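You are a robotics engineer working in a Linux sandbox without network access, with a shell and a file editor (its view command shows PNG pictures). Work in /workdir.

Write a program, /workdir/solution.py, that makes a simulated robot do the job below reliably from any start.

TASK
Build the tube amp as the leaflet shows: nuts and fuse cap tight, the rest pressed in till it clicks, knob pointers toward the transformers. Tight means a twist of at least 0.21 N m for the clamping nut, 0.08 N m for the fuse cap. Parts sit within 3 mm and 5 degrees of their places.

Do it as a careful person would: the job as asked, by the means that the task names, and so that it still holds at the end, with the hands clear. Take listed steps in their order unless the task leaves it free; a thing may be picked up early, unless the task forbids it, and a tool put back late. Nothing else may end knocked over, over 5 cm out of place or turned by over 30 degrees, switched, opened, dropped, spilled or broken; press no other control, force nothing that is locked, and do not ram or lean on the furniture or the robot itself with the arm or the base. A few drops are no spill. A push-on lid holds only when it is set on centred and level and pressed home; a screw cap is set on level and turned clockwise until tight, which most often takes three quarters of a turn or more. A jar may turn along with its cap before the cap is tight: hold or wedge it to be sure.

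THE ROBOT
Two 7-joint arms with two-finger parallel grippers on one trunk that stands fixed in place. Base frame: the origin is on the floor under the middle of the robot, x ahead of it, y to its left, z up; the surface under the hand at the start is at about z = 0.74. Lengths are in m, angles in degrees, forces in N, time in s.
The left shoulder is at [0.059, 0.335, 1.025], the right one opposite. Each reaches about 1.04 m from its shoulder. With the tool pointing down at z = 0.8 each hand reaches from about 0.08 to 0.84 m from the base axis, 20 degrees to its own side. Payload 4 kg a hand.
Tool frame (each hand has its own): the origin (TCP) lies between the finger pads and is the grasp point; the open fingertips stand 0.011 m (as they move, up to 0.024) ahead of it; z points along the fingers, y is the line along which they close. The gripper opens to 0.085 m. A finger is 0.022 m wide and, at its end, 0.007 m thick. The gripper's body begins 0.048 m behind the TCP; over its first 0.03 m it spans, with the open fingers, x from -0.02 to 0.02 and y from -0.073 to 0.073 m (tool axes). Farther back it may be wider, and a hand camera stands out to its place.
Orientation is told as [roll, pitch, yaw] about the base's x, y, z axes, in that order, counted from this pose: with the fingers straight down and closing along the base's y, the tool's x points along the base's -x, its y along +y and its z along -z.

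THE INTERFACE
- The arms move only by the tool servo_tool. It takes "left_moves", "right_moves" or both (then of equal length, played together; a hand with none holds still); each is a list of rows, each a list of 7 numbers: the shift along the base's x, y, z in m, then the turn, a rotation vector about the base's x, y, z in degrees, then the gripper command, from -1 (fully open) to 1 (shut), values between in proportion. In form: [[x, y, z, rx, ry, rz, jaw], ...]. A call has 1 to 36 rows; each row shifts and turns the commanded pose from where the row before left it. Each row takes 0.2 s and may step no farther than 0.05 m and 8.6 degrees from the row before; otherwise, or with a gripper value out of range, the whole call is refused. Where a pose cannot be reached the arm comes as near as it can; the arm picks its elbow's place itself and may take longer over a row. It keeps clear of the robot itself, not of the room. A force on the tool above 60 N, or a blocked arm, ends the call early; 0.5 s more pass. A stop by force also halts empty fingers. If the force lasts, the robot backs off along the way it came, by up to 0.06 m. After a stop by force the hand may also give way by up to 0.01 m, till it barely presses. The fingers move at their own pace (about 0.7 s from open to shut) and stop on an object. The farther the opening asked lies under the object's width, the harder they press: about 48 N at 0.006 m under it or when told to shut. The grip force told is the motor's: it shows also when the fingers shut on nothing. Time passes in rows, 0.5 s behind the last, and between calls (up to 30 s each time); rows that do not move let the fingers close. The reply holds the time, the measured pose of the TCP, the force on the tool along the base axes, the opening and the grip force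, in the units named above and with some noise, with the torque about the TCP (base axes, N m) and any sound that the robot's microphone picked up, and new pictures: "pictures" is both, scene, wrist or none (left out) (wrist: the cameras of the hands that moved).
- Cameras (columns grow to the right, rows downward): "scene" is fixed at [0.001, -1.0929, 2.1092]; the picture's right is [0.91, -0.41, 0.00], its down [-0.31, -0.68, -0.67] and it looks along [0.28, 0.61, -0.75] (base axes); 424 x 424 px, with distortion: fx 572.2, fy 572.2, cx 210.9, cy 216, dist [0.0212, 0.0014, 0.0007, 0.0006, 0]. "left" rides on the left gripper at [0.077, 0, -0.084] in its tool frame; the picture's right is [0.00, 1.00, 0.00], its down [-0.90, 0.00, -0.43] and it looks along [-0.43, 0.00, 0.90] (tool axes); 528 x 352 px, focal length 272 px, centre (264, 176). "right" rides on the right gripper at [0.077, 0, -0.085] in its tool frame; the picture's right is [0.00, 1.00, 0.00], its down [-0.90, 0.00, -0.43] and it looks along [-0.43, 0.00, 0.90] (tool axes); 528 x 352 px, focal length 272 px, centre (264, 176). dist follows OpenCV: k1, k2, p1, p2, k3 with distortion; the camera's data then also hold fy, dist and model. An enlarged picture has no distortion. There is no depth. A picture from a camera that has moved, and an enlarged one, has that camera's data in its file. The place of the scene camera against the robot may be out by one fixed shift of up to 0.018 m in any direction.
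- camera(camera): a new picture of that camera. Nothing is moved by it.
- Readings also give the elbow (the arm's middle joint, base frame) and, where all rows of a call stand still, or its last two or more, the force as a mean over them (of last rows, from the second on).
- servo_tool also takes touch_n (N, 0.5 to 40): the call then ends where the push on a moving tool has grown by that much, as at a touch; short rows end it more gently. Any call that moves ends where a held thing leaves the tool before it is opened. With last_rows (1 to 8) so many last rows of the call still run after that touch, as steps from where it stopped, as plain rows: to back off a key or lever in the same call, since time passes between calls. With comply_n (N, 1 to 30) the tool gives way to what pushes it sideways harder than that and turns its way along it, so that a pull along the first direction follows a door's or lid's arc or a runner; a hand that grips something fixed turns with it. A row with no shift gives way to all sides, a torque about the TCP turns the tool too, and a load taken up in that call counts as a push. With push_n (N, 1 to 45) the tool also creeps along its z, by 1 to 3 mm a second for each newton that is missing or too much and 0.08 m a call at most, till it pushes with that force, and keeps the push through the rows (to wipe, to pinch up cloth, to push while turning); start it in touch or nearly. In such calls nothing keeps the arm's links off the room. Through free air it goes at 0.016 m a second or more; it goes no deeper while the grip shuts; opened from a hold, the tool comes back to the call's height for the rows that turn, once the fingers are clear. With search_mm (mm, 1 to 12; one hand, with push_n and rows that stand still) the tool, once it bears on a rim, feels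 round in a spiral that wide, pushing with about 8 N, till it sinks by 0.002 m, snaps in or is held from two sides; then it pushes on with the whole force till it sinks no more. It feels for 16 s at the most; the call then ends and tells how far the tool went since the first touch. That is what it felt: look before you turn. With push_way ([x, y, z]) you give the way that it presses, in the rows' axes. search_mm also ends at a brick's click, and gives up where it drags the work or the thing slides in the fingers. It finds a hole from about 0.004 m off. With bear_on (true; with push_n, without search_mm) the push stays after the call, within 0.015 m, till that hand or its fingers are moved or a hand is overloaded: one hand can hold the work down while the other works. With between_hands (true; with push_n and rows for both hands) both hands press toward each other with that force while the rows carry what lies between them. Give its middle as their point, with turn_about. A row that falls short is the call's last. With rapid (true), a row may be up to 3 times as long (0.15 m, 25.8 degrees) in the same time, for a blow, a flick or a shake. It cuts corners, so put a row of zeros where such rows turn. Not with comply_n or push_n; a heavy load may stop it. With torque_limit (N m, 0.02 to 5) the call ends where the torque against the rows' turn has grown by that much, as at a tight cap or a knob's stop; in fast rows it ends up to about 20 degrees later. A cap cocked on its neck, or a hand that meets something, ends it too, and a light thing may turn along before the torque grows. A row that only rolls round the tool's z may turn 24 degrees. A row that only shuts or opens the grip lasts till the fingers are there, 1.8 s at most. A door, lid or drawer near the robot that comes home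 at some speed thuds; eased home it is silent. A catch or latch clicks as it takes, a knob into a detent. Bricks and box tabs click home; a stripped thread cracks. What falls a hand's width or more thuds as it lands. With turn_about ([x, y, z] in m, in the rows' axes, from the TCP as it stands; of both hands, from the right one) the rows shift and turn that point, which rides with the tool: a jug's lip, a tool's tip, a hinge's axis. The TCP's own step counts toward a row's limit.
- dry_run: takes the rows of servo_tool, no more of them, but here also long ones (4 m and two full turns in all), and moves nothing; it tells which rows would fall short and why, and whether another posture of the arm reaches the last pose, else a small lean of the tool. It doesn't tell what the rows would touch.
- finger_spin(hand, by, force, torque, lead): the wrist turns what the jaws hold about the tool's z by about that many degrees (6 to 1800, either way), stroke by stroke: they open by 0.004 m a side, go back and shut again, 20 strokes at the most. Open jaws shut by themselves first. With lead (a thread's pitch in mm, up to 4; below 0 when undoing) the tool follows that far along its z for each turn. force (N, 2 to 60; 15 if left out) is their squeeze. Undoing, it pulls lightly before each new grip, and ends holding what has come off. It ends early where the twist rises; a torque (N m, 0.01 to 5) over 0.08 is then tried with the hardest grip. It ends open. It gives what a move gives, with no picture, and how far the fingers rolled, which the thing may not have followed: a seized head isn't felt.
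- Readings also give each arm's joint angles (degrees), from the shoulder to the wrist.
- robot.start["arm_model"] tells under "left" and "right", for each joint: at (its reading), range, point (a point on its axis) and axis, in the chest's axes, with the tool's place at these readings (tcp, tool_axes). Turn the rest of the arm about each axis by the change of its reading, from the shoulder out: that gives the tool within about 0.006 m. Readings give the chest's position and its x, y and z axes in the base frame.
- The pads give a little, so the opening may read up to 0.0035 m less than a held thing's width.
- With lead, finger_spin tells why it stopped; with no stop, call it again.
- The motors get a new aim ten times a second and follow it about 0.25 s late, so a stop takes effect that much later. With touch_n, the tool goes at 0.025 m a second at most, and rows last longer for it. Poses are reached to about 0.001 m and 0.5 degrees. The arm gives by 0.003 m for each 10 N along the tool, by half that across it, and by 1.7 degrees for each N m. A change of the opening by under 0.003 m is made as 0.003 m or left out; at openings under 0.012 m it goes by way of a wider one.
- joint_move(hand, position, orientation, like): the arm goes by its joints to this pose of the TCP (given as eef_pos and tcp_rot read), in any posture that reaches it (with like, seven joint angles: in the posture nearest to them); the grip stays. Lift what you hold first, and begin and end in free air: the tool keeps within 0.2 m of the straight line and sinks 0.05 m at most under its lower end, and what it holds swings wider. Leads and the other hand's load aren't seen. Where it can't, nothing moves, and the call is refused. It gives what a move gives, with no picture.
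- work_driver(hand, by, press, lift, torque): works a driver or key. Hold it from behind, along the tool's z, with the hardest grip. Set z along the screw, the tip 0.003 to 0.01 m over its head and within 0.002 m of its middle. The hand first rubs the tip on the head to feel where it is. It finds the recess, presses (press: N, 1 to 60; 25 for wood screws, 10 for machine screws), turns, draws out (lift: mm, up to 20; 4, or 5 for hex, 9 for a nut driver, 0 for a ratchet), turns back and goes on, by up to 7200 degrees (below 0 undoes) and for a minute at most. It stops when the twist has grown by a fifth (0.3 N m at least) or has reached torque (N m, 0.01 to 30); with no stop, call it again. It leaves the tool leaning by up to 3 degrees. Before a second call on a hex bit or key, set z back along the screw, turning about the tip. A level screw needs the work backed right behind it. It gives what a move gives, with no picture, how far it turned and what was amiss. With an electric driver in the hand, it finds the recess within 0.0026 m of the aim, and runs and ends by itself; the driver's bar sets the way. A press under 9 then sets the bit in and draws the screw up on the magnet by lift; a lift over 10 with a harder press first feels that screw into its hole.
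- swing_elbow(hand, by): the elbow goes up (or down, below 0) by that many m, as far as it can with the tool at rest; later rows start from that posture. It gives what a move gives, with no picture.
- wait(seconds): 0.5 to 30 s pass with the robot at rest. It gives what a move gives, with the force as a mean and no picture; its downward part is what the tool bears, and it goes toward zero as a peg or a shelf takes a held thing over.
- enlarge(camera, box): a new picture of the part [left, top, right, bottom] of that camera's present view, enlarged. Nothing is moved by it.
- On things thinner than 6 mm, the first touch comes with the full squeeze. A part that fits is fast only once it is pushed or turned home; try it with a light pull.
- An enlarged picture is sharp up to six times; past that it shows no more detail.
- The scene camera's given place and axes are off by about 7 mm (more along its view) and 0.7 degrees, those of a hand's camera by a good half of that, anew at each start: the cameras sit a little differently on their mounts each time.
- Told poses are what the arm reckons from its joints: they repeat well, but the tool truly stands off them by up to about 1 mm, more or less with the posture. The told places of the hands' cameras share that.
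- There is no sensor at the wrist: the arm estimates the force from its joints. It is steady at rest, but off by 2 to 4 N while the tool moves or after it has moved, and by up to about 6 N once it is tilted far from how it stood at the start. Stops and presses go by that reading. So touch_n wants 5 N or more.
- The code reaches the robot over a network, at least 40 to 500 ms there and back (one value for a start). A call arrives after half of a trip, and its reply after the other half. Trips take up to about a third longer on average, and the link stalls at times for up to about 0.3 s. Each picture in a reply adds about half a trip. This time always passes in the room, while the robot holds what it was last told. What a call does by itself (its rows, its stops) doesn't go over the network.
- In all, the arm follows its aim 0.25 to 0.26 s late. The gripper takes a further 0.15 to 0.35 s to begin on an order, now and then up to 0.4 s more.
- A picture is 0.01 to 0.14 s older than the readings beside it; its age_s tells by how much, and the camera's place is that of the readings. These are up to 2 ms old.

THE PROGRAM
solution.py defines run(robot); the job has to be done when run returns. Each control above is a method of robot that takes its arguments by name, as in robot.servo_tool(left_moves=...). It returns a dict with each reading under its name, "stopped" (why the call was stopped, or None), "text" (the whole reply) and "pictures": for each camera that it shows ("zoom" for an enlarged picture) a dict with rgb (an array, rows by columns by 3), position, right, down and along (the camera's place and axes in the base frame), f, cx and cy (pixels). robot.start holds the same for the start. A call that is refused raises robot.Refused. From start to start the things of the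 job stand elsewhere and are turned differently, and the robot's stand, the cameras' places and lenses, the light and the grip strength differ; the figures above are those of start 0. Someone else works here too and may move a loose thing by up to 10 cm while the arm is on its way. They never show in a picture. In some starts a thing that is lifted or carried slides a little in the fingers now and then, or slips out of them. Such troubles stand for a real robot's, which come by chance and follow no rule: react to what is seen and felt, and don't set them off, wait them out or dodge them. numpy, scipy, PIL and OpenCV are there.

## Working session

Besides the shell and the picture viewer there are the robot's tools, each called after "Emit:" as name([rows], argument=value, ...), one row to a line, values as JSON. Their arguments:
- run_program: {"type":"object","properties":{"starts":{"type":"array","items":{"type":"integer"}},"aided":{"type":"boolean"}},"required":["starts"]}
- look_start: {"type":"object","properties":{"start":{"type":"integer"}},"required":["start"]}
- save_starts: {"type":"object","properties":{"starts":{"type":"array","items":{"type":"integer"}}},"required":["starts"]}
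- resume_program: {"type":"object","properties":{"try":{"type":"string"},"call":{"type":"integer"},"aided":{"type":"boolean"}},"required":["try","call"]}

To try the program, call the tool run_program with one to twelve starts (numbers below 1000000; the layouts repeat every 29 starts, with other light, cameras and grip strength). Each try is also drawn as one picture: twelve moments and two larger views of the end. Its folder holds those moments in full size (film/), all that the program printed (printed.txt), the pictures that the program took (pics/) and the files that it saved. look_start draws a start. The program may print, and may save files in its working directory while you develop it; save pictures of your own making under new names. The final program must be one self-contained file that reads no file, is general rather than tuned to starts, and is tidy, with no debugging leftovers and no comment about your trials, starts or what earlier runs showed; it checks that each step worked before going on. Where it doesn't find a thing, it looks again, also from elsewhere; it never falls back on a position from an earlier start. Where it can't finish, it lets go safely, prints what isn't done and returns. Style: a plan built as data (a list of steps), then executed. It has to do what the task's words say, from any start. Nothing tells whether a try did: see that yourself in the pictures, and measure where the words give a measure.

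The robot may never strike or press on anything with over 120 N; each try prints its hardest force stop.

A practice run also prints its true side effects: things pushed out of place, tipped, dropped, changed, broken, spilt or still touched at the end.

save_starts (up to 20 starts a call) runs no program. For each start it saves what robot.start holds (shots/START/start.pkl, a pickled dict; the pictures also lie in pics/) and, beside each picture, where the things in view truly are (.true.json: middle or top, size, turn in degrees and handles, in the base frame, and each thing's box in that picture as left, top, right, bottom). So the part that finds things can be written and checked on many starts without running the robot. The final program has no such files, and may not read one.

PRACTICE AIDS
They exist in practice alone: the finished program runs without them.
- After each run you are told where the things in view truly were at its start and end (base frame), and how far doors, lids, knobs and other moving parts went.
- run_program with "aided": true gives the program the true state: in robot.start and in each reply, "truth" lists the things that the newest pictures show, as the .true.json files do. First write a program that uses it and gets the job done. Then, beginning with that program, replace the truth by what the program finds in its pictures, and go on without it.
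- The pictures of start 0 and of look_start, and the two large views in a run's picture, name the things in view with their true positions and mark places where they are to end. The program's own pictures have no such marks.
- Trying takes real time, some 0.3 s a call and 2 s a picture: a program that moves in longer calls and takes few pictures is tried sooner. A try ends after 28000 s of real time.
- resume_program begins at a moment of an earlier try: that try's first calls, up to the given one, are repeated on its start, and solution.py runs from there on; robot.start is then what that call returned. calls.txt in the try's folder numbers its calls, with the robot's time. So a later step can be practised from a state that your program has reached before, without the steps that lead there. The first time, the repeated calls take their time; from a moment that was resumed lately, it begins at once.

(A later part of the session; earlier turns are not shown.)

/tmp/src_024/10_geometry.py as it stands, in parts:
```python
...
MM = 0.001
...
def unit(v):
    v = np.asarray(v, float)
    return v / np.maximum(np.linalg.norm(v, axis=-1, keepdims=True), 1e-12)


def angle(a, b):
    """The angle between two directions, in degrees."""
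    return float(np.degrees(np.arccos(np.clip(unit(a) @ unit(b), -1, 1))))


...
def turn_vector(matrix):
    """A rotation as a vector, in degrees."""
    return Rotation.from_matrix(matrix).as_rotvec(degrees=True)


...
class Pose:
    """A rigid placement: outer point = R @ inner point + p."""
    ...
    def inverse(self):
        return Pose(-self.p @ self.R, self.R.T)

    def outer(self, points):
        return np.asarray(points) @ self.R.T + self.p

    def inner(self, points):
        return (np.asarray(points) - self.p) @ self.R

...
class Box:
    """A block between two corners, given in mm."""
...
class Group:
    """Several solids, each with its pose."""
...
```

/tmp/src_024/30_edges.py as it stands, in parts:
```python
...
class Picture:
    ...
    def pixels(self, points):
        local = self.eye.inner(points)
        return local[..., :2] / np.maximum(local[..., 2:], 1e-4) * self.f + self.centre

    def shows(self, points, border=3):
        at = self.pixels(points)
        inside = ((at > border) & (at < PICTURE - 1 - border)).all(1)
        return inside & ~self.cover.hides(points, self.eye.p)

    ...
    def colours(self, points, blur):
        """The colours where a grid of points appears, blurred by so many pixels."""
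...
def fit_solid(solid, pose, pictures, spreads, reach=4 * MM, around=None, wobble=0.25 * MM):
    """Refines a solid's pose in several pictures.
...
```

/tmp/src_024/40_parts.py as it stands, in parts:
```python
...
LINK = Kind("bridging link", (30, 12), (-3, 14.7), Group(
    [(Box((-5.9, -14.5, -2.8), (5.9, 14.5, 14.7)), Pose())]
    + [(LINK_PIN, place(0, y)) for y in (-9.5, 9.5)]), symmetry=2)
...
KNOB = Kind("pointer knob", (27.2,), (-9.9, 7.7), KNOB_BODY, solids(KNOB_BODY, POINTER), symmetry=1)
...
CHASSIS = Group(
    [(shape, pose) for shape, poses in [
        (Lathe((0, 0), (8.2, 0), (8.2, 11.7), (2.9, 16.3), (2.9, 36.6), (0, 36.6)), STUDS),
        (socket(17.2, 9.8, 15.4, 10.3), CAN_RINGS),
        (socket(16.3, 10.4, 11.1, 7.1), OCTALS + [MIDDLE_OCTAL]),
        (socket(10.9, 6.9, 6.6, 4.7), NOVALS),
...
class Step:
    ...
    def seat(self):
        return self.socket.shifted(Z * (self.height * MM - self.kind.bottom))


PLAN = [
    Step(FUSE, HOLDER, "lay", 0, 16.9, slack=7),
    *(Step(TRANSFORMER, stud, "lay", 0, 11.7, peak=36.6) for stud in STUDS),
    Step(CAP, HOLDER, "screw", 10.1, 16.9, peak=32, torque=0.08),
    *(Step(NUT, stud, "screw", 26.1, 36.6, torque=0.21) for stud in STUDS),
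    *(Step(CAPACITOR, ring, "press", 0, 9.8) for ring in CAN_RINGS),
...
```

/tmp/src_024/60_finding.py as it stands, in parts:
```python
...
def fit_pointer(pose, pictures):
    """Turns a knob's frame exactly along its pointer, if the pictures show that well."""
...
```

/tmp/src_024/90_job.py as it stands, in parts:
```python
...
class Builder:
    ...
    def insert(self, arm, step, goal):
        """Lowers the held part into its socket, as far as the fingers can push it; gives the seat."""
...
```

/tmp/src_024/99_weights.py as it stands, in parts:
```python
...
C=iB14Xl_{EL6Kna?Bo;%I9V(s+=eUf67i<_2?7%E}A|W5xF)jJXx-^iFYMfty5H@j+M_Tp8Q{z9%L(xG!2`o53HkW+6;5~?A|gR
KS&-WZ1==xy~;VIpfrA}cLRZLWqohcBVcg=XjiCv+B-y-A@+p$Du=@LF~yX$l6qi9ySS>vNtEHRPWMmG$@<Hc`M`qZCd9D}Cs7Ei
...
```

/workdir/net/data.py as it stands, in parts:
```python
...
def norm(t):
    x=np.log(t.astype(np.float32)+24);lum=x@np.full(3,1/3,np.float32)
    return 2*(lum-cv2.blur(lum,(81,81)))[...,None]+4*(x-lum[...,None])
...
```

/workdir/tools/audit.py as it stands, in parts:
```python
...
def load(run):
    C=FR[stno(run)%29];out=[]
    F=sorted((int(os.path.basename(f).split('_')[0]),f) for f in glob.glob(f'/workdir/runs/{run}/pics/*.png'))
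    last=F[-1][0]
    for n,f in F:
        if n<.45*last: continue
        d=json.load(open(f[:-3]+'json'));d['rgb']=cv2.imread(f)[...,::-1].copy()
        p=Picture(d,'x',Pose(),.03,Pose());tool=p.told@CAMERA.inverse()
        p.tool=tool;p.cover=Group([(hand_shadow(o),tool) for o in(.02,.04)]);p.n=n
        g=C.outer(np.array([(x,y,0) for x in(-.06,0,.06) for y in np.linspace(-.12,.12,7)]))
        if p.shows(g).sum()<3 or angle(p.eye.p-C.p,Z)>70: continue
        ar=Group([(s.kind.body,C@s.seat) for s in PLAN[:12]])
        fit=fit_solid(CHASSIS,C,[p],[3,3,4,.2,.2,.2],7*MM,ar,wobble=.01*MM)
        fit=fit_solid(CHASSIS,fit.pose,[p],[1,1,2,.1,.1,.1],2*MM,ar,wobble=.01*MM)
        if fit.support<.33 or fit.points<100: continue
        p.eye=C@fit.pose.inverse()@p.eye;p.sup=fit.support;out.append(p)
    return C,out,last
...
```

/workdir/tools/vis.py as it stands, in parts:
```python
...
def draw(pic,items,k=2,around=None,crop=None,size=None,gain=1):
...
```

View /tmp/s1.png

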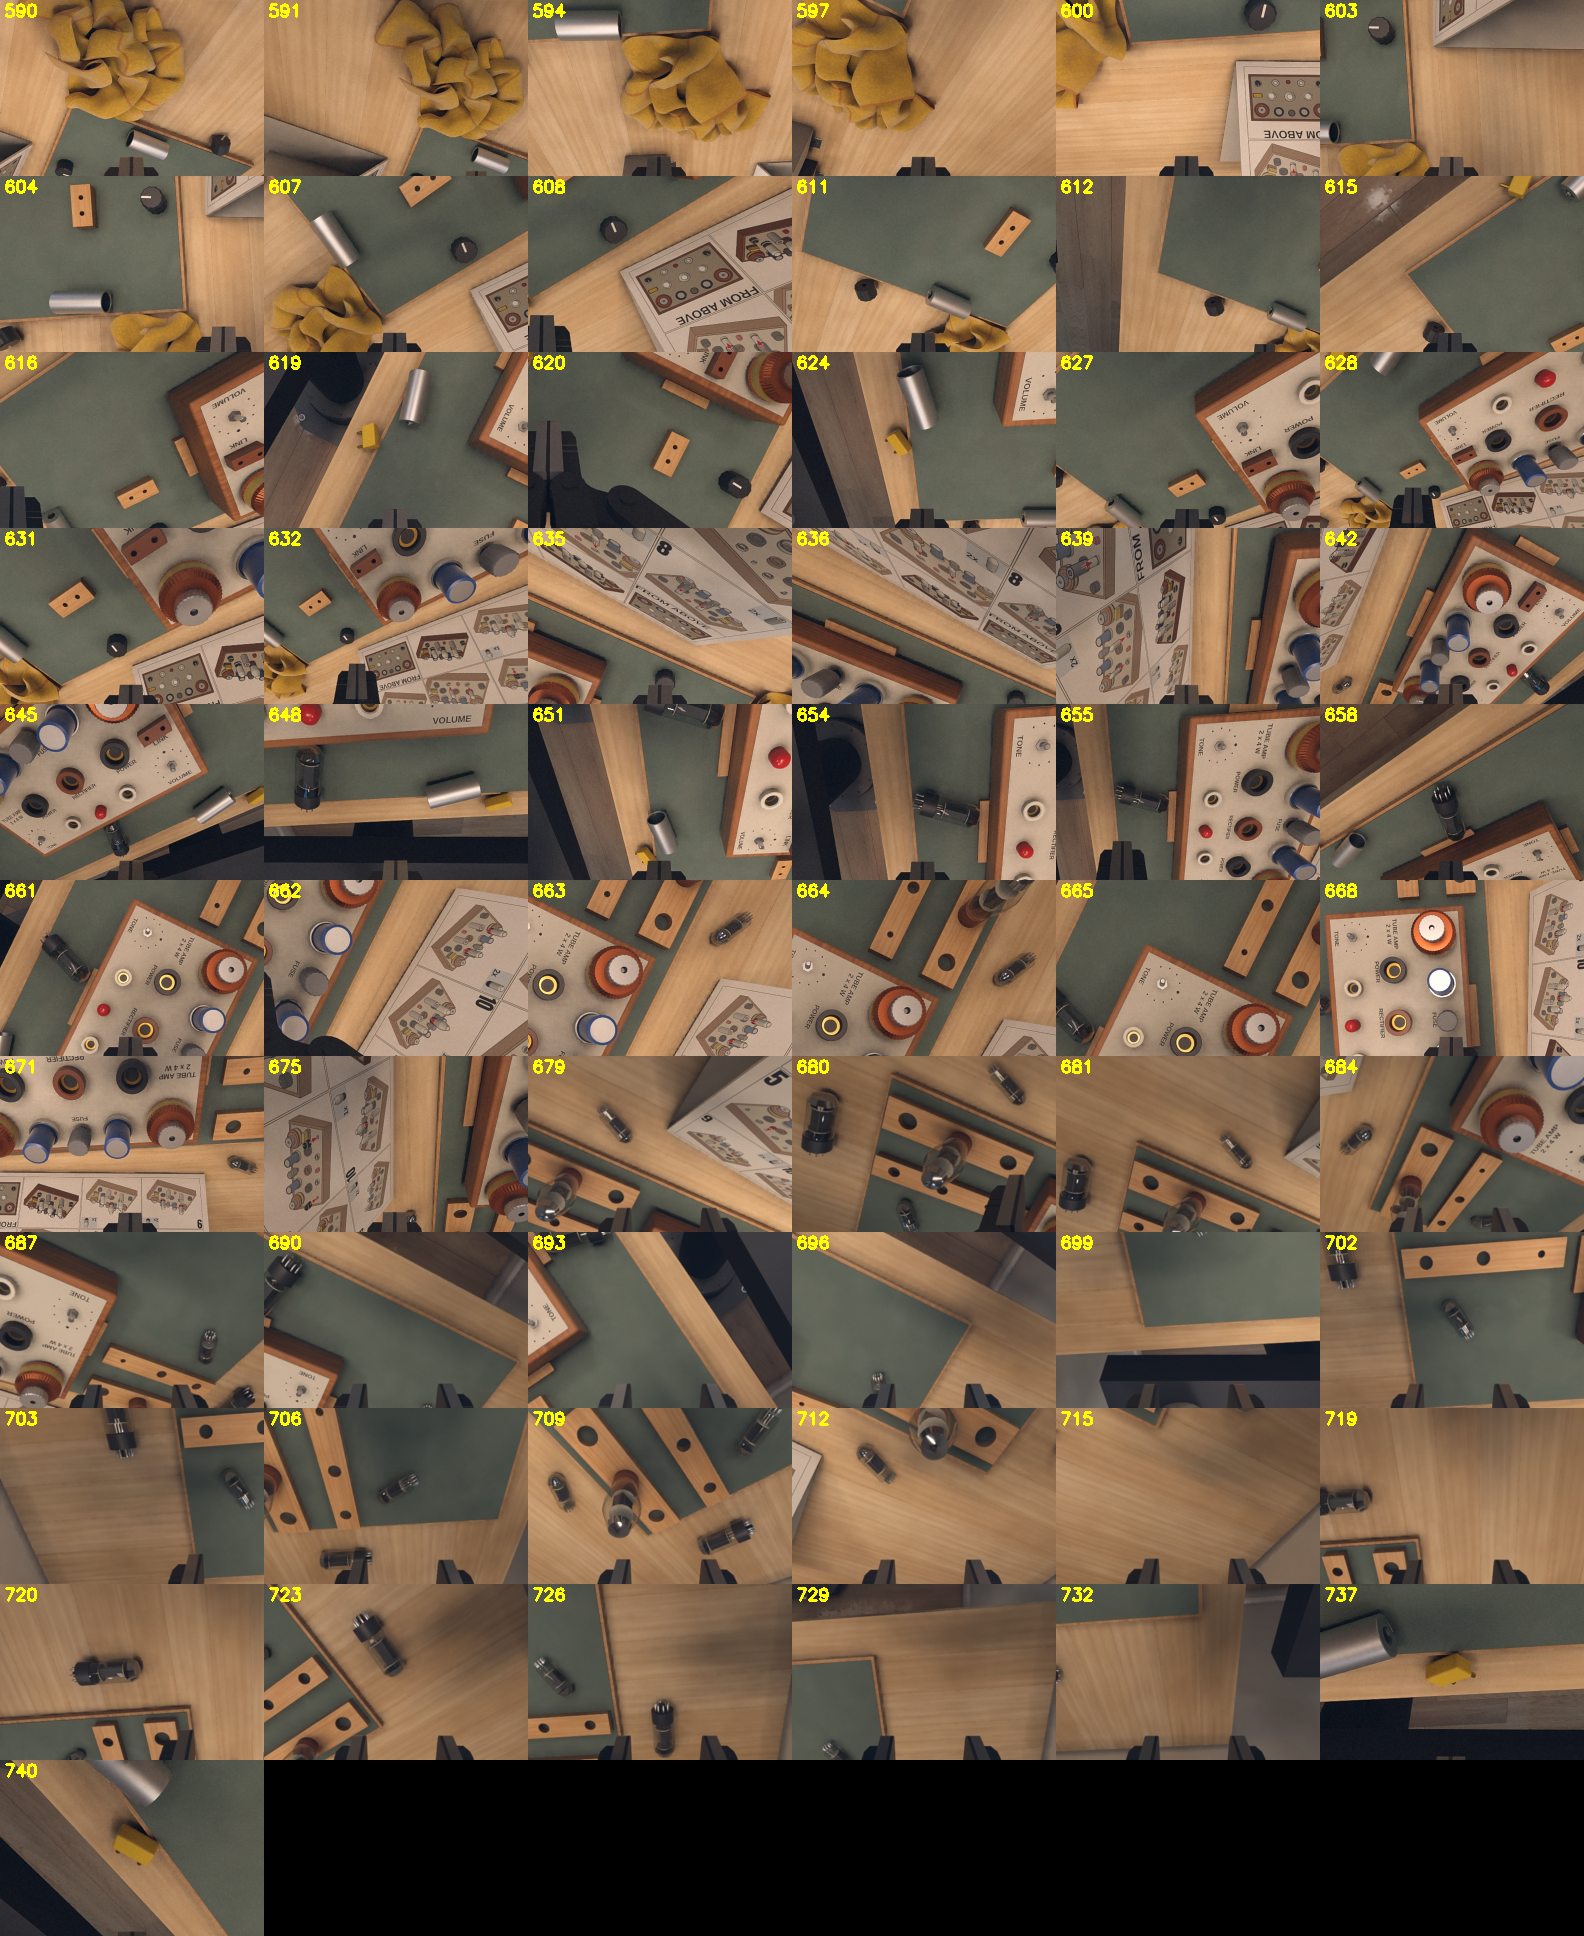

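View /tmp/s2.png

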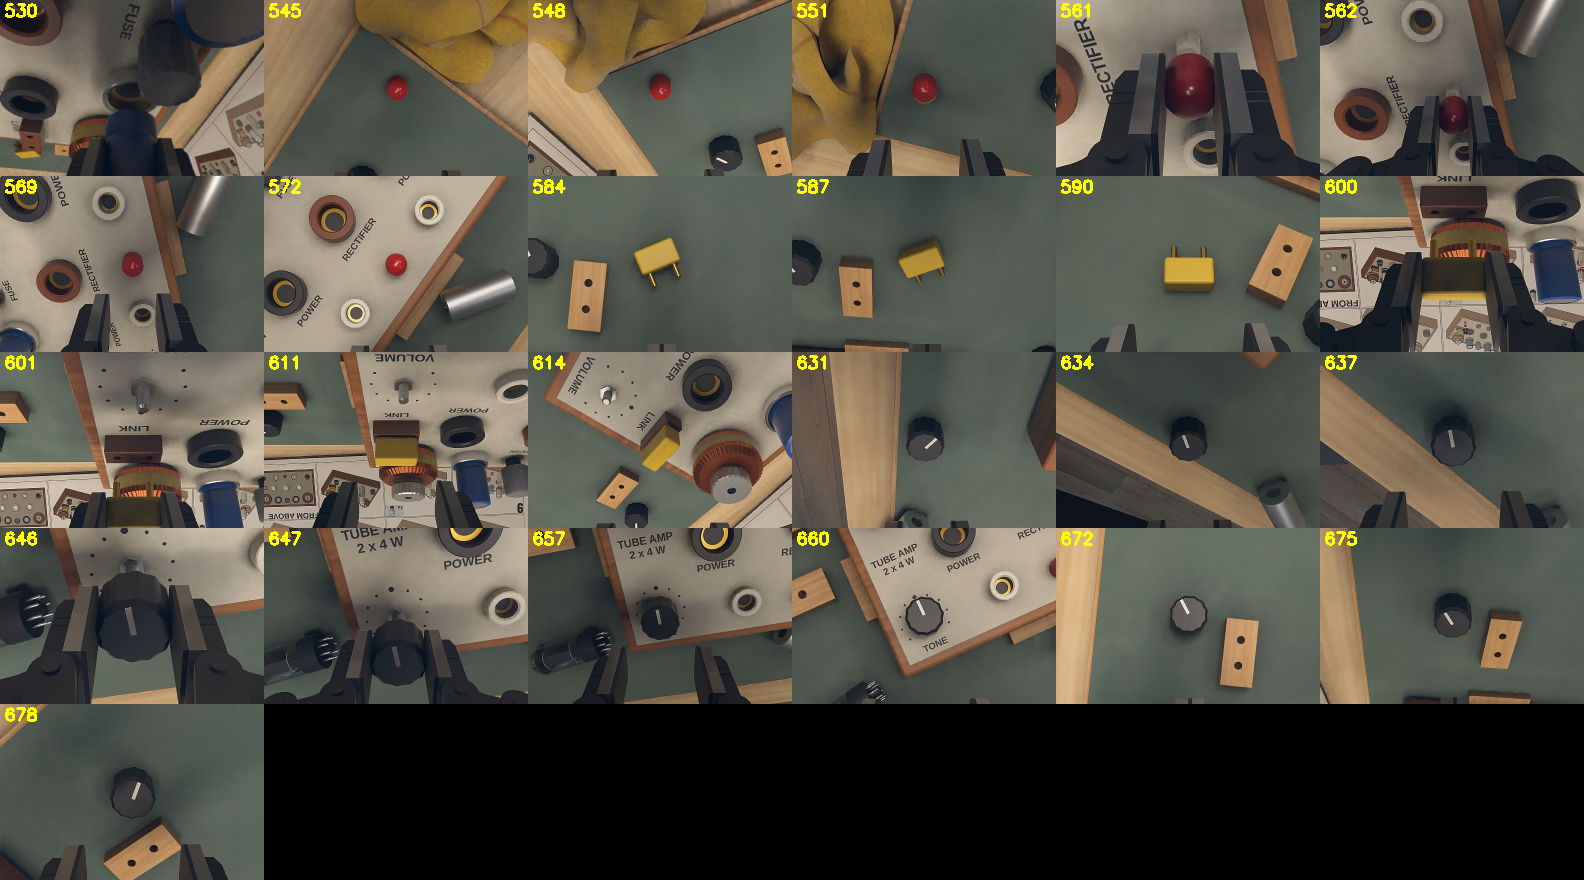

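```bash
cd /workdir/tools && export OMP_NUM_THREADS=1 OPENBLAS_NUM_THREADS=1 && cat > linkfit.py <<'EOF'
"""linkfit.py batch: the link's tilt, from its yellow silhouette alone (free), and with the pins kept in their holes"""
from audit import *
from scipy.optimize import least_squares
from scipy.spatial import ConvexHull
def hull_pts(r=1.5,hx=6,hy=15,lo=-3,hi=15):
    d=unit(np.array([(np.cos(a)*np.cos(b),np.sin(a)*np.cos(b),np.sin(b)) for a in np.linspace(0,np.pi/2,4) for b in np.linspace(0,np.pi/2,4)]))
    return np.vstack([(np.array([hx-r,hy-r,(hi-lo)/2-r])+r*d)*s+[0,0,(hi+lo)/2] for s in itertools.product((-1,1),repeat=3)])*MM
rows=[]
for d in sorted(glob.glob(f'/workdir/runs/{sys.argv[1]}*')):
    run=d.split('/')[-1];C,P,last=load(run);s=PLAN[9];seat=C@s.seat
    ar=Group([(CHASSIS,C)]+[(o.kind.body,C@o.seat) for j,o in enumerate(PLAN[:12]) if j!=9])
    knob=[p.n for p in P if p.shows((C@PLAN[10].seat).p[None],20)[0] and fit_solid(KNOB.look,C@PLAN[10].seat,[p],[.5,.5,2,1,1,1],2*MM).support>.4 and p.colours((C@PLAN[10].seat).outer(np.array([[[-.004,.007,.01],[-.004,-.007,.01]]])),1).max()<110]
    V=[]
    for p in P:
        top=seat.outer(np.array([[(x,y,.0147) for x in(-.003,.003) for y in(-.011,0,.011)]]));c=p.colours(top,1)[0]
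        if p.n>=knob[0]-12 and p.shows(top[0]).mean()>.6 and (c[:,2]<.62*c[:,0]).mean()>.6 : V.append(p)
    piv=Pose(-8.5*MM*Z);solid=Group([(Box((-5.7,-14.5,3),(5.7,14.5,14.7)),piv.inverse())])
    class Top(Group):
        def outline(s,eye,step):
            p,t=Group.outline(s,eye,step);k=p[:,2]>12*MM;return p[k],t[k]
    solid=Top(solid.members)
    f=fit_solid(solid,seat@piv,V,[.15,.15,1.5,3,6,1],3*MM,ar,wobble=.2*MM);f=fit_solid(solid,f.pose,V,[.1,.1,1,3,6,1],1.5*MM,ar,wobble=.2*MM)
    pose=f.pose@piv.inverse();o=seat.inverse()@pose
    print(run[-4:],knob[0],[p.n for p in V],o.p*1e3,turn_vector(o.R),f'tilt {angle(o.z,Z):.1f} top x {o.outer(.0147*Z)[0]*1e3:.1f} sup {f.support:.2f}',flush=True)
    W=sorted([p for p in V if p.shows(seat.outer(LINK.skin[:,:3])).mean()>.9],key=lambda p:abs(unit(seat.inner(p.eye.p))[0]))
    rows.append(np.vstack([draw(p,[(LINK.look,pose)],crop=(seat.p+.003*Z,.022),size=330,around=ar) for p in (W*3)[:3]]))
cv2.imwrite('/tmp/a.png',np.hstack(rows[:5]))
EOF
python3 linkfit.py 024; python3 linkfit.py '024_start102[3456]' >/dev/null
```

```text
1021 743 [775, 787, 790, 947, 1006, 1007, 1059] [-0.1  0.2  1.2] [-1.4 -0.7  0.1] tilt 1.6 top x -0.3 sup 0.48
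1022 652 [687, 696, 699, 754] [-0.1  0.1  0.8] [-0.9 -1.7 -0.2] tilt 1.9 top x -0.5 sup 0.48
1023 814 [901, 963, 964] [0.1 0.  0.8] [-1.   0.4  2.6] tilt 1.1 top x 0.2 sup 0.52
1024 669 [700, 710, 713, 797, 798, 890, 952, 953, 1004] [-0. -0.  1.] [-0.7 -0.3  1.5] tilt 0.8 top x -0.1 sup 0.52
1025 699 [765, 777, 780, 863, 873, 877, 880, 883, 886, 889, 892, 957, 1159, 1160, 1187] [-0.   0.1  0.9] [-1.1 -2.7 -0.1] tilt 2.9 top x -0.7 sup 0.52
1026 657 [688, 700, 703, 937, 938, 988] [ 0.2 -0.1  0.6] [0.3 1.1 0.1] tilt 1.1 top x 0.5 sup 0.45
1027 720 [767, 866, 867, 992, 993, 1022] [-0.1  0.1  0.6] [-0.3 -1.8 -0.2] tilt 1.8 top x -0.5 sup 0.47
1028 686 [729, 855, 916, 978, 979] [-0.  -0.   0.8] [-0.4 -1.5 -0.5] tilt 1.5 top x -0.4 sup 0.49
1029 628 [660, 670, 673, 930] [0.1 0.  0.9] [-0.5  0.  -0.3] tilt 0.5 top x 0.1 sup 0.53
1030 697 [744, 747, 750, 753, 756, 759, 778, 781, 931, 1024, 1025, 1076] [-0.  -0.   0.9] [-0.2 -2.2 -0.9] tilt 2.2 top x -0.6 sup 0.46
1031 663 [703, 706, 934, 935] [-0.2  0.   1. ] [-0.5 -2.6  0.2] tilt 2.6 top x -0.9 sup 0.51
```

View /tmp/a.png

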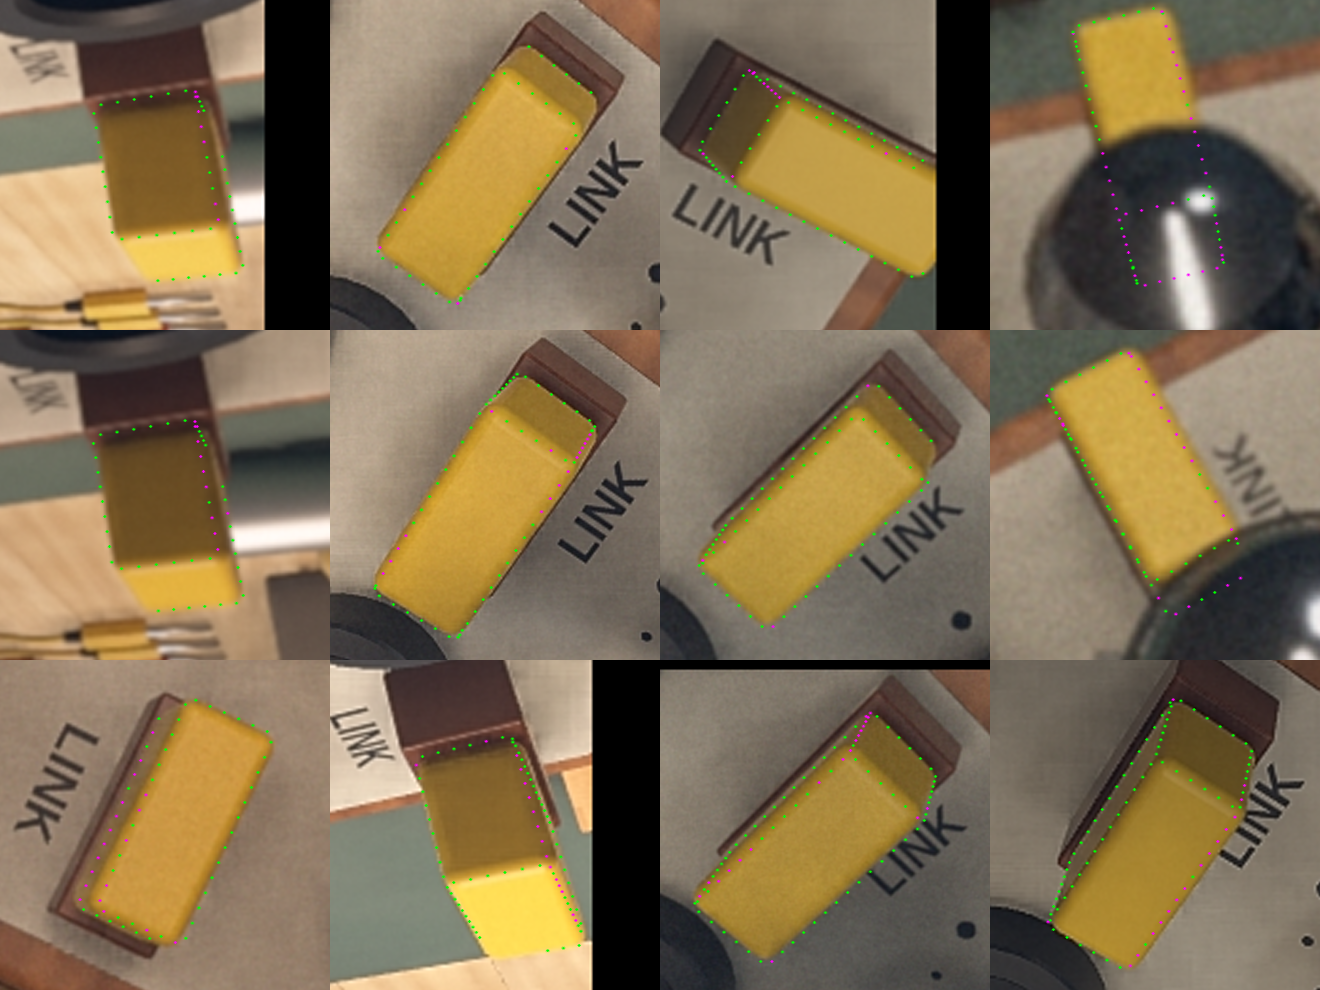

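```bash
cd /workdir/tools && export OMP_NUM_THREADS=1 OPENBLAS_NUM_THREADS=1 && cat > /tmp/d.py <<'EOF'
import sys;sys.path.insert(0,'/workdir/tools')
from audit import *
# rectify the link's end face (plane y=+-15 mm) and read off its yellow edges at each height
T=[]
for run,ns in (('024_start1023',(963,964)),('024_start1026',(703,)),('024_start1024',(952,))):
    C,P,last=load(run);seat=C@PLAN[9].seat
    for p in P:
        if p.n not in ns: continue
        e=seat.inner(p.eye.p);sy=np.sign(e[1])
        x,z=np.meshgrid(np.arange(-12,12,.06),np.arange(20,-12,-.06))
        pts=seat.outer(np.dstack([x,0*x+sy*14,z])*MM)
        im=cv2.remap(p.rgb,p.pixels(pts).astype(np.float32),None,cv2.INTER_CUBIC)
        im=np.clip(im*1.4,0,255).astype(np.uint8)[...,::-1].copy()
        px=lambda x,z:(int((x+12)/.06),int((20-z)/.06))
        for s in(-1,1):
            cv2.line(im,px(s*6+.2,-2),px(s*6+.2,15.5),(0,255,0),1)
            cv2.line(im,px(s*6+1.3+2*.114,-2),px(s*6+1.3-15.5*.114,15.5),(255,0,255),1)
        cv2.putText(im,f'{run[-4:]} #{p.n} dir {unit(e).round(1)}',(4,16),0,.5,(0,0,0),2);T.append(im)
cv2.imwrite('/tmp/a.png',np.hstack(T))
EOF
python3 /tmp/d.py
```

```text
(no output)
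```

View /tmp/a.png

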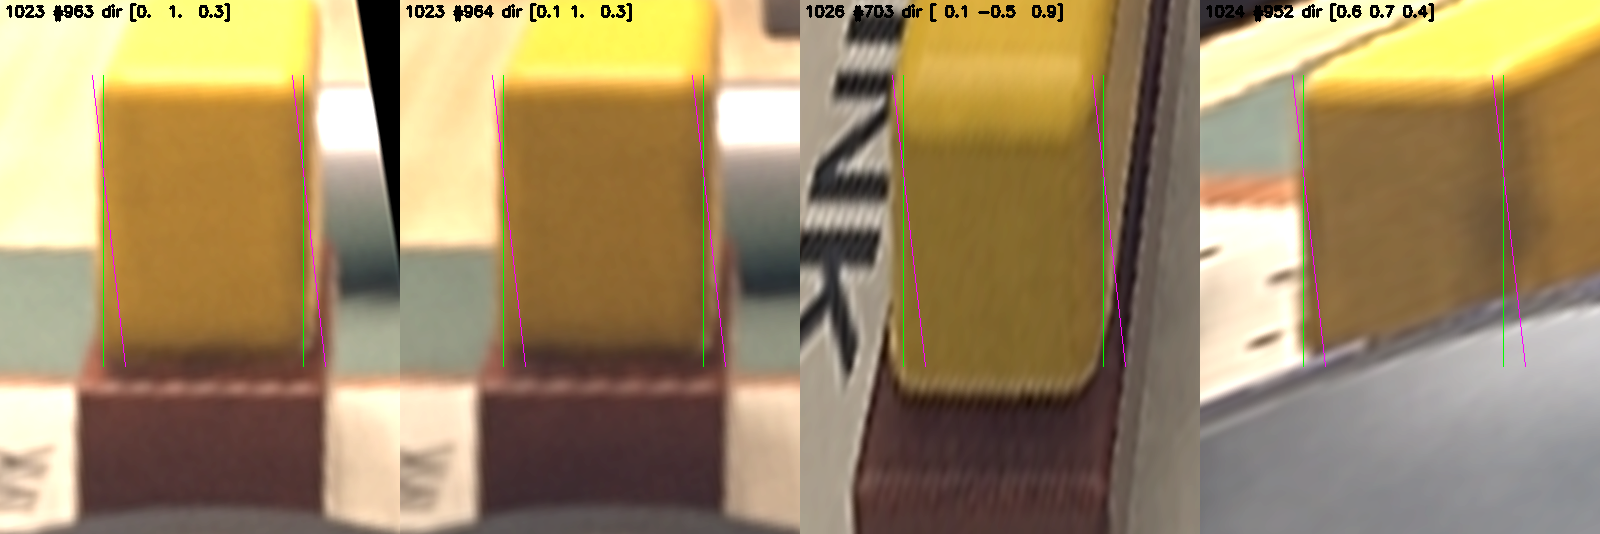

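```bash
cd /workdir/tools && export OMP_NUM_THREADS=1 OPENBLAS_NUM_THREADS=1 && cat > /tmp/e.py <<'EOF'
import sys;sys.path.insert(0,'/workdir/tools')
from audit import *
T=[]
for d in sorted(glob.glob('/workdir/runs/024_*')):
  run=d.split('/')[-1];C,P,last=load(run);line=run[-4:]
  for i in (3,4,5,6,7):
    s=PLAN[i];seat=C@s.seat
    V=[p for p in P if p.n>.62*last and p.shows(seat.outer(s.kind.skin[:,:3])).mean()>.3]
    if not V: line+=f' | {i}: none';continue
    ar=Group([(CHASSIS,C)]+[(o.kind.body,C@o.seat) for j,o in enumerate(PLAN[:12]) if j!=i])
    f=fit_solid(s.kind.look,seat,V,[2,2,2,5,5,.01],4*MM,ar,wobble=.3*MM)
    f=fit_solid(s.kind.look,f.pose,V,[1,1,1,5,5,.01],2*MM,ar,wobble=.3*MM);o=seat.inverse()@f.pose
    line+=f' | {i}: n{len(V)} {angle(o.z,Z):.1f}deg {np.linalg.norm(o.p)*1e3:.1f}mm s{f.support:.2f}'
  print(line,flush=True)
  im=cv2.imread(sorted(glob.glob(d+'/film/*'))[-1])[60:300,190:450];im=cv2.resize(im,(400,369),interpolation=cv2.INTER_CUBIC);cv2.putText(im,run[-4:],(4,20),0,.7,(0,255,255),2);T.append(im)
T+=[T[0]*0]
cv2.imwrite('/tmp/a.png',np.vstack([np.hstack(T[k:k+4]) for k in range(0,12,4)]))
EOF
python3 /tmp/e.py; cd ..; for d in runs/024_*; do cmp -s $d/solution.py solution.py && echo -n "same "; echo "$d: $(grep -v '^Mounted' $d/printed.txt | tr '\n' ' ')"; done; grep -n -E "open\(|pickle|imwrite|np\.load|np\.save|^import|^from" solution.py | cut -c1-140; head -30 solution.py
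```

```text
1021 | 3: n2 0.5deg 0.5mm s0.61 | 4: none | 5: n6 0.2deg 0.3mm s0.63 | 6: n2 0.7deg 1.4mm s0.61 | 7: n8 0.8deg 0.2mm s0.67
1022 | 3: n3 0.3deg 0.2mm s0.59 | 4: n2 0.3deg 0.1mm s0.62 | 5: n4 0.2deg 0.2mm s0.72 | 6: n2 0.1deg 0.7mm s0.63 | 7: n6 0.3deg 0.4mm s0.71
1023 | 3: n2 0.2deg 0.3mm s0.74 | 4: n2 0.4deg 0.2mm s0.61 | 5: n4 0.4deg 0.3mm s0.52 | 6: n1 1.8deg 2.1mm s0.70 | 7: n4 1.9deg 0.7mm s0.69
1024 | 3: n1 0.3deg 1.1mm s0.70 | 4: n2 0.4deg 0.3mm s0.60 | 5: n3 0.2deg 0.3mm s0.69 | 6: n3 0.8deg 0.2mm s0.65 | 7: n4 0.6deg 0.5mm s0.70
1025 | 3: n4 0.2deg 0.3mm s0.52 | 4: n1 4.9deg 0.5mm s0.47 | 5: n5 0.3deg 0.1mm s0.56 | 6: n3 1.1deg 0.4mm s0.73 | 7: n3 1.2deg 0.1mm s0.69
1026 | 3: none | 4: none | 5: n4 0.3deg 0.2mm s0.61 | 6: none | 7: n4 0.7deg 0.9mm s0.70
1027 | 3: n5 1.2deg 0.4mm s0.40 | 4: n3 0.4deg 0.3mm s0.59 | 5: n5 0.4deg 0.1mm s0.58 | 6: n4 0.6deg 0.3mm s0.64 | 7: n6 0.5deg 0.2mm s0.52
1028 | 3: n4 0.3deg 0.2mm s0.65 | 4: none | 5: n2 0.3deg 0.3mm s0.46 | 6: n3 0.8deg 0.3mm s0.45 | 7: n5 3.7deg 1.9mm s0.53
1029 | 3: n1 2.0deg 4.2mm s0.22 | 4: none | 5: n3 0.1deg 0.4mm s0.70 | 6: n2 0.2deg 1.5mm s0.29 | 7: n2 3.7deg 0.6mm s0.63
1030 | 3: n1 4.4deg 0.9mm s0.39 | 4: n1 0.4deg 0.1mm s0.70 | 5: n3 0.6deg 0.3mm s0.59 | 6: n2 2.2deg 1.5mm s0.64 | 7: n2 0.5deg 0.6mm s0.74
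1031 | 3: n3 0.2deg 0.2mm s0.69 | 4: none | 5: n3 0.7deg 0.2mm s0.42 | 6: n1 4.9deg 1.1mm s0.29 | 7: n4 0.8deg 1.0mm s0.58
same runs/024_start1021: The clamping nut: the fingers did not close on it. The amp is built. 
same runs/024_start1022: The amp is built. 
same runs/024_start1023: The pointer knob: it does not stand rightly in its place. The amp is built. 
same runs/024_start1024: The amp is built. 
same runs/024_start1025: The pointer knob: it does not stand rightly in its place. The small tube: it does not stand rightly in its place. The power tube: it slipped out of the fingers. The amp is built. 
same runs/024_start1026: The amp is built. 
same runs/024_start1027: The ring transformer: the fingers did not close on it. The amp is built. 
same runs/024_start1028: The amp is built. 
same runs/024_start1029: The amp is built. 
same runs/024_start1030: The pointer knob: it does not stand rightly in its place. The amp is built. 
same runs/024_start1031: The bridging link: the fingers did not close on it. The amp is built. 
2:import base64
3:import contextlib
4:import functools
5:import io
6:import itertools
7:import re
8:import zlib
9:from dataclasses import dataclass, field, replace
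11:import cv2
12:import numpy as np
13:from scipy import ndimage
14:from scipy.optimize import least_squares
15:from scipy.spatial.transform import Rotation
"""Builds the tube amp as its leaflet shows, with two arms and their hand cameras."""
import base64
import contextlib
import functools
import io
import itertools
import re
import zlib
from dataclasses import dataclass, field, replace

import cv2
import numpy as np
from scipy import ndimage
from scipy.optimize import least_squares
from scipy.spatial.transform import Rotation


# ---------------------------------------------------------------- geometry

MM = 0.001
X, Y, Z = np.eye(3)


def first(items):
    return items[0]


def unit(v):
    v = np.asarray(v, float)
    return v / np.maximum(np.linalg.norm(v, axis=-1, keepdims=True), 1e-12)
```

View /tmp/a.png

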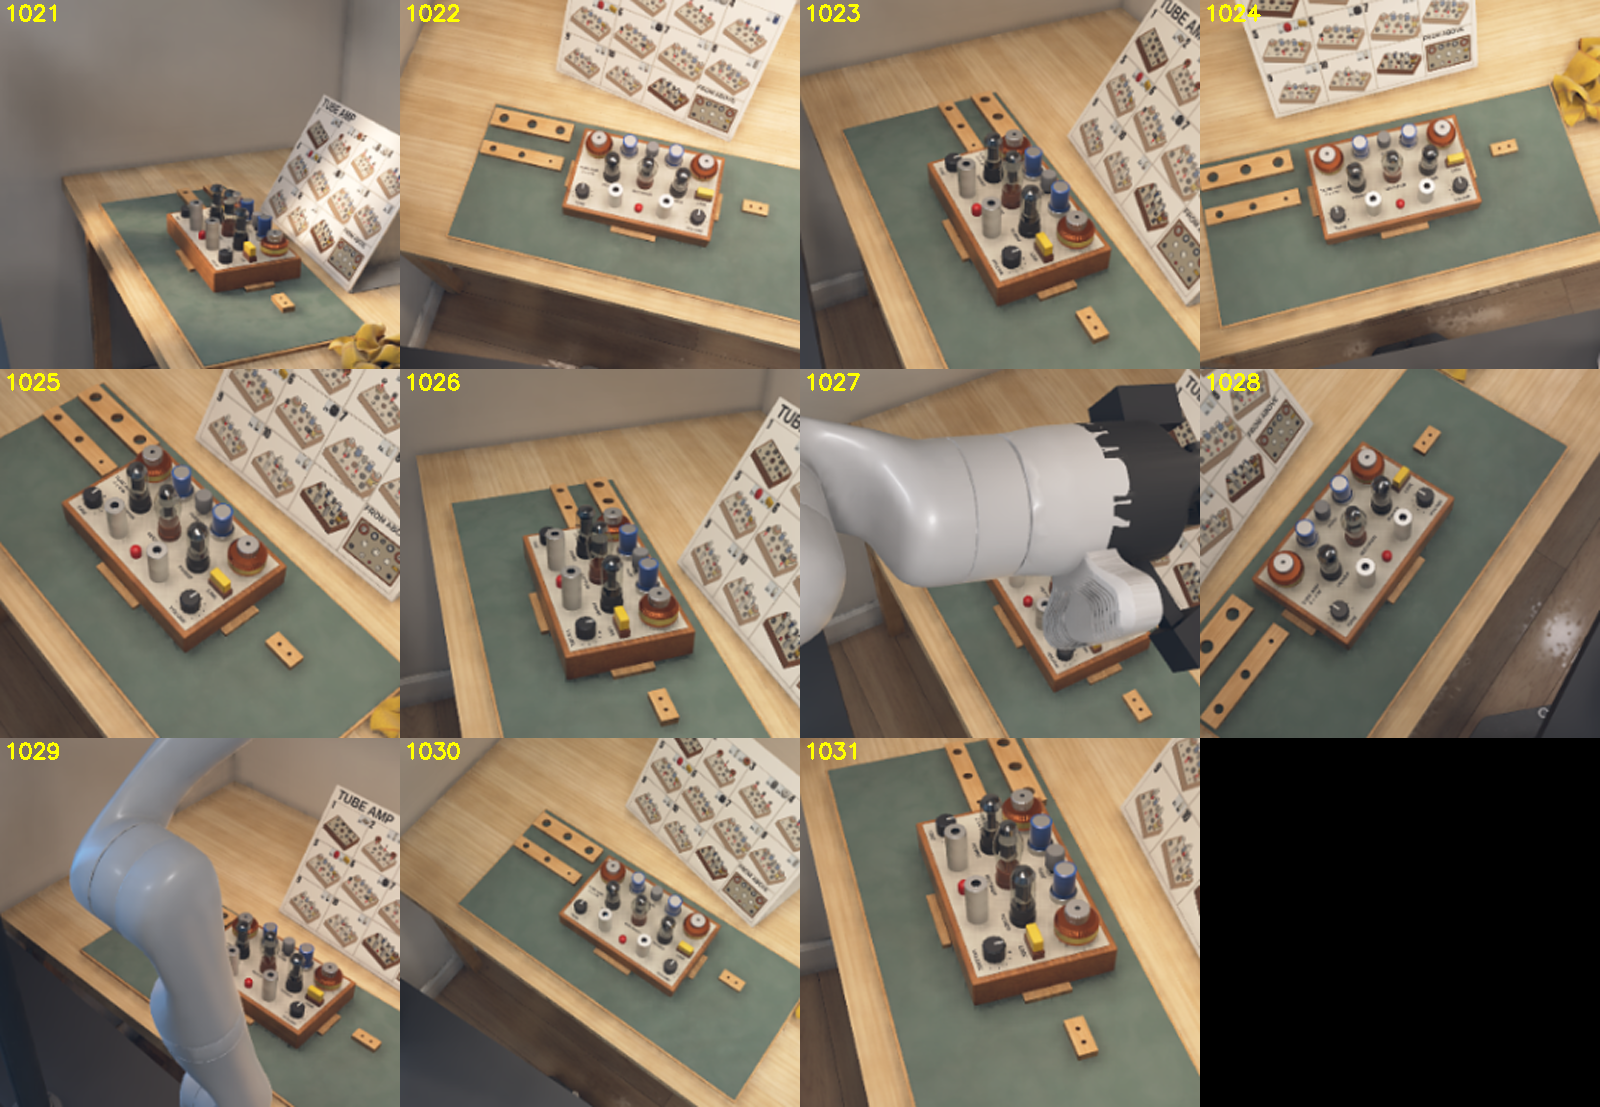

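```bash
cd /workdir/tools && export OMP_NUM_THREADS=1 OPENBLAS_NUM_THREADS=1 && sed -i 's/if n<.45\*last: continue/if n<.3*last: continue/' audit.py && cat > /tmp/f.py <<'EOF'
import sys;sys.path.insert(0,'/workdir/tools')
from audit import *
for st,i,fr in ((1029,3,.42),(1030,3,.42),(1026,3,.42),(1025,4,.4),(1031,6,.5),(1029,6,.5),(1026,6,.49),(1029,7,.56),(1029,10,.68),(1029,11,.72)):
    C,P,last=load(f'024_start{st}');s=PLAN[i];seat=C@s.seat
    V=[p for p in P if p.n>fr*last and p.shows(seat.outer(s.kind.skin[:,:3])).mean()>.3]
    if not V: print(st,i,'none');continue
    ar=Group([(CHASSIS,C)]+[(o.kind.body,C@o.seat) for j,o in enumerate(PLAN[:max(i,6)]) if j!=i])
    sp=4 if s.kind.symmetry else .01
    f=fit_solid(s.kind.look,seat,V,[2,2,2,5,5,sp],4*MM,ar,wobble=.3*MM)
    f=fit_solid(s.kind.look,f.pose,V,[1,1,1,5,5,sp],2*MM,ar,wobble=.3*MM);o=seat.inverse()@(fit_pointer(f.pose,V) if s.kind is KNOB else f.pose)
    print(st,s.kind.name,[p.n for p in V],o.p*1e3,turn_vector(o.R),f's{f.support:.2f}')
T=[]
for st in (1027,1029):
    F=sorted((int(os.path.basename(f).split('_')[0]),f) for f in glob.glob(f'/workdir/runs/024_start{st}/pics/*.png'))
    C,P,last=load(f'024_start{st}');ns=[p.n for p in P][-3:]
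    T.append(np.hstack([cv2.imread(f) for n,f in F if n in ns]))
cv2.imwrite('/tmp/a.png',np.vstack(T))
EOF
python3 /tmp/f.py
```

```text
1029 fuse cap [462, 463, 930] [-0.6 -0.5 -0.5] [-0.  -0.1 -0. ] s0.29
1030 fuse cap [510, 511, 1024] [-0.2 -0.1  0.2] [-0.   0.1  0. ] s0.51
1026 fuse cap [474, 495, 496, 530, 611] [ 0.  -0.   0.1] [-0.1 -0.  -0. ] s0.65
1025 clamping nut [705, 708, 1187] [-0.5 -0.3  0.3] [-0.4  0.7 -0. ] s0.56
1031 can capacitor [491, 492, 886] [ 0.3 -1.3  1. ] [ 0.  -1.6 -0. ] s0.33
1029 can capacitor [701, 870] [-1.  -0.4  1.2] [-0.  -0.2 -0. ] s0.29
1026 can capacitor [495, 496] [-0.1 -1.  -2.1] [-3.2 -1.4 -0. ] s0.27
1029 can capacitor [579, 870] [0.2 0.3 0.4] [ 1.3  3.5 -0. ] s0.63
1029 pointer knob [701, 702, 788, 823, 835, 871, 930] [-0.1  0.2  0. ] [-0.2  0.3  2.1] s0.58
1029 pointer knob [673, 756, 757, 838, 930] [-0.1  0.1  0.7] [ 0.2 -0.  -0. ] s0.69
```

View /tmp/a.png

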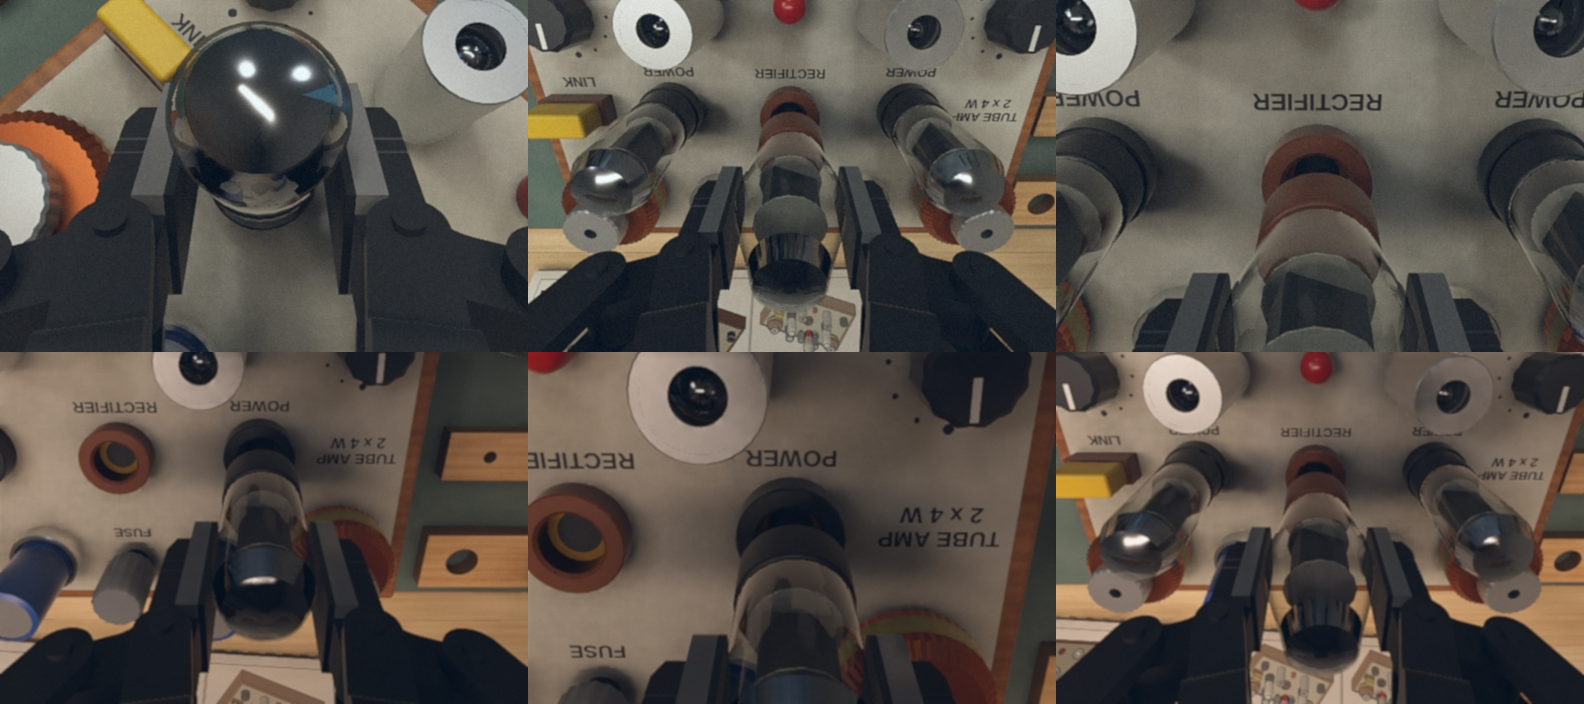

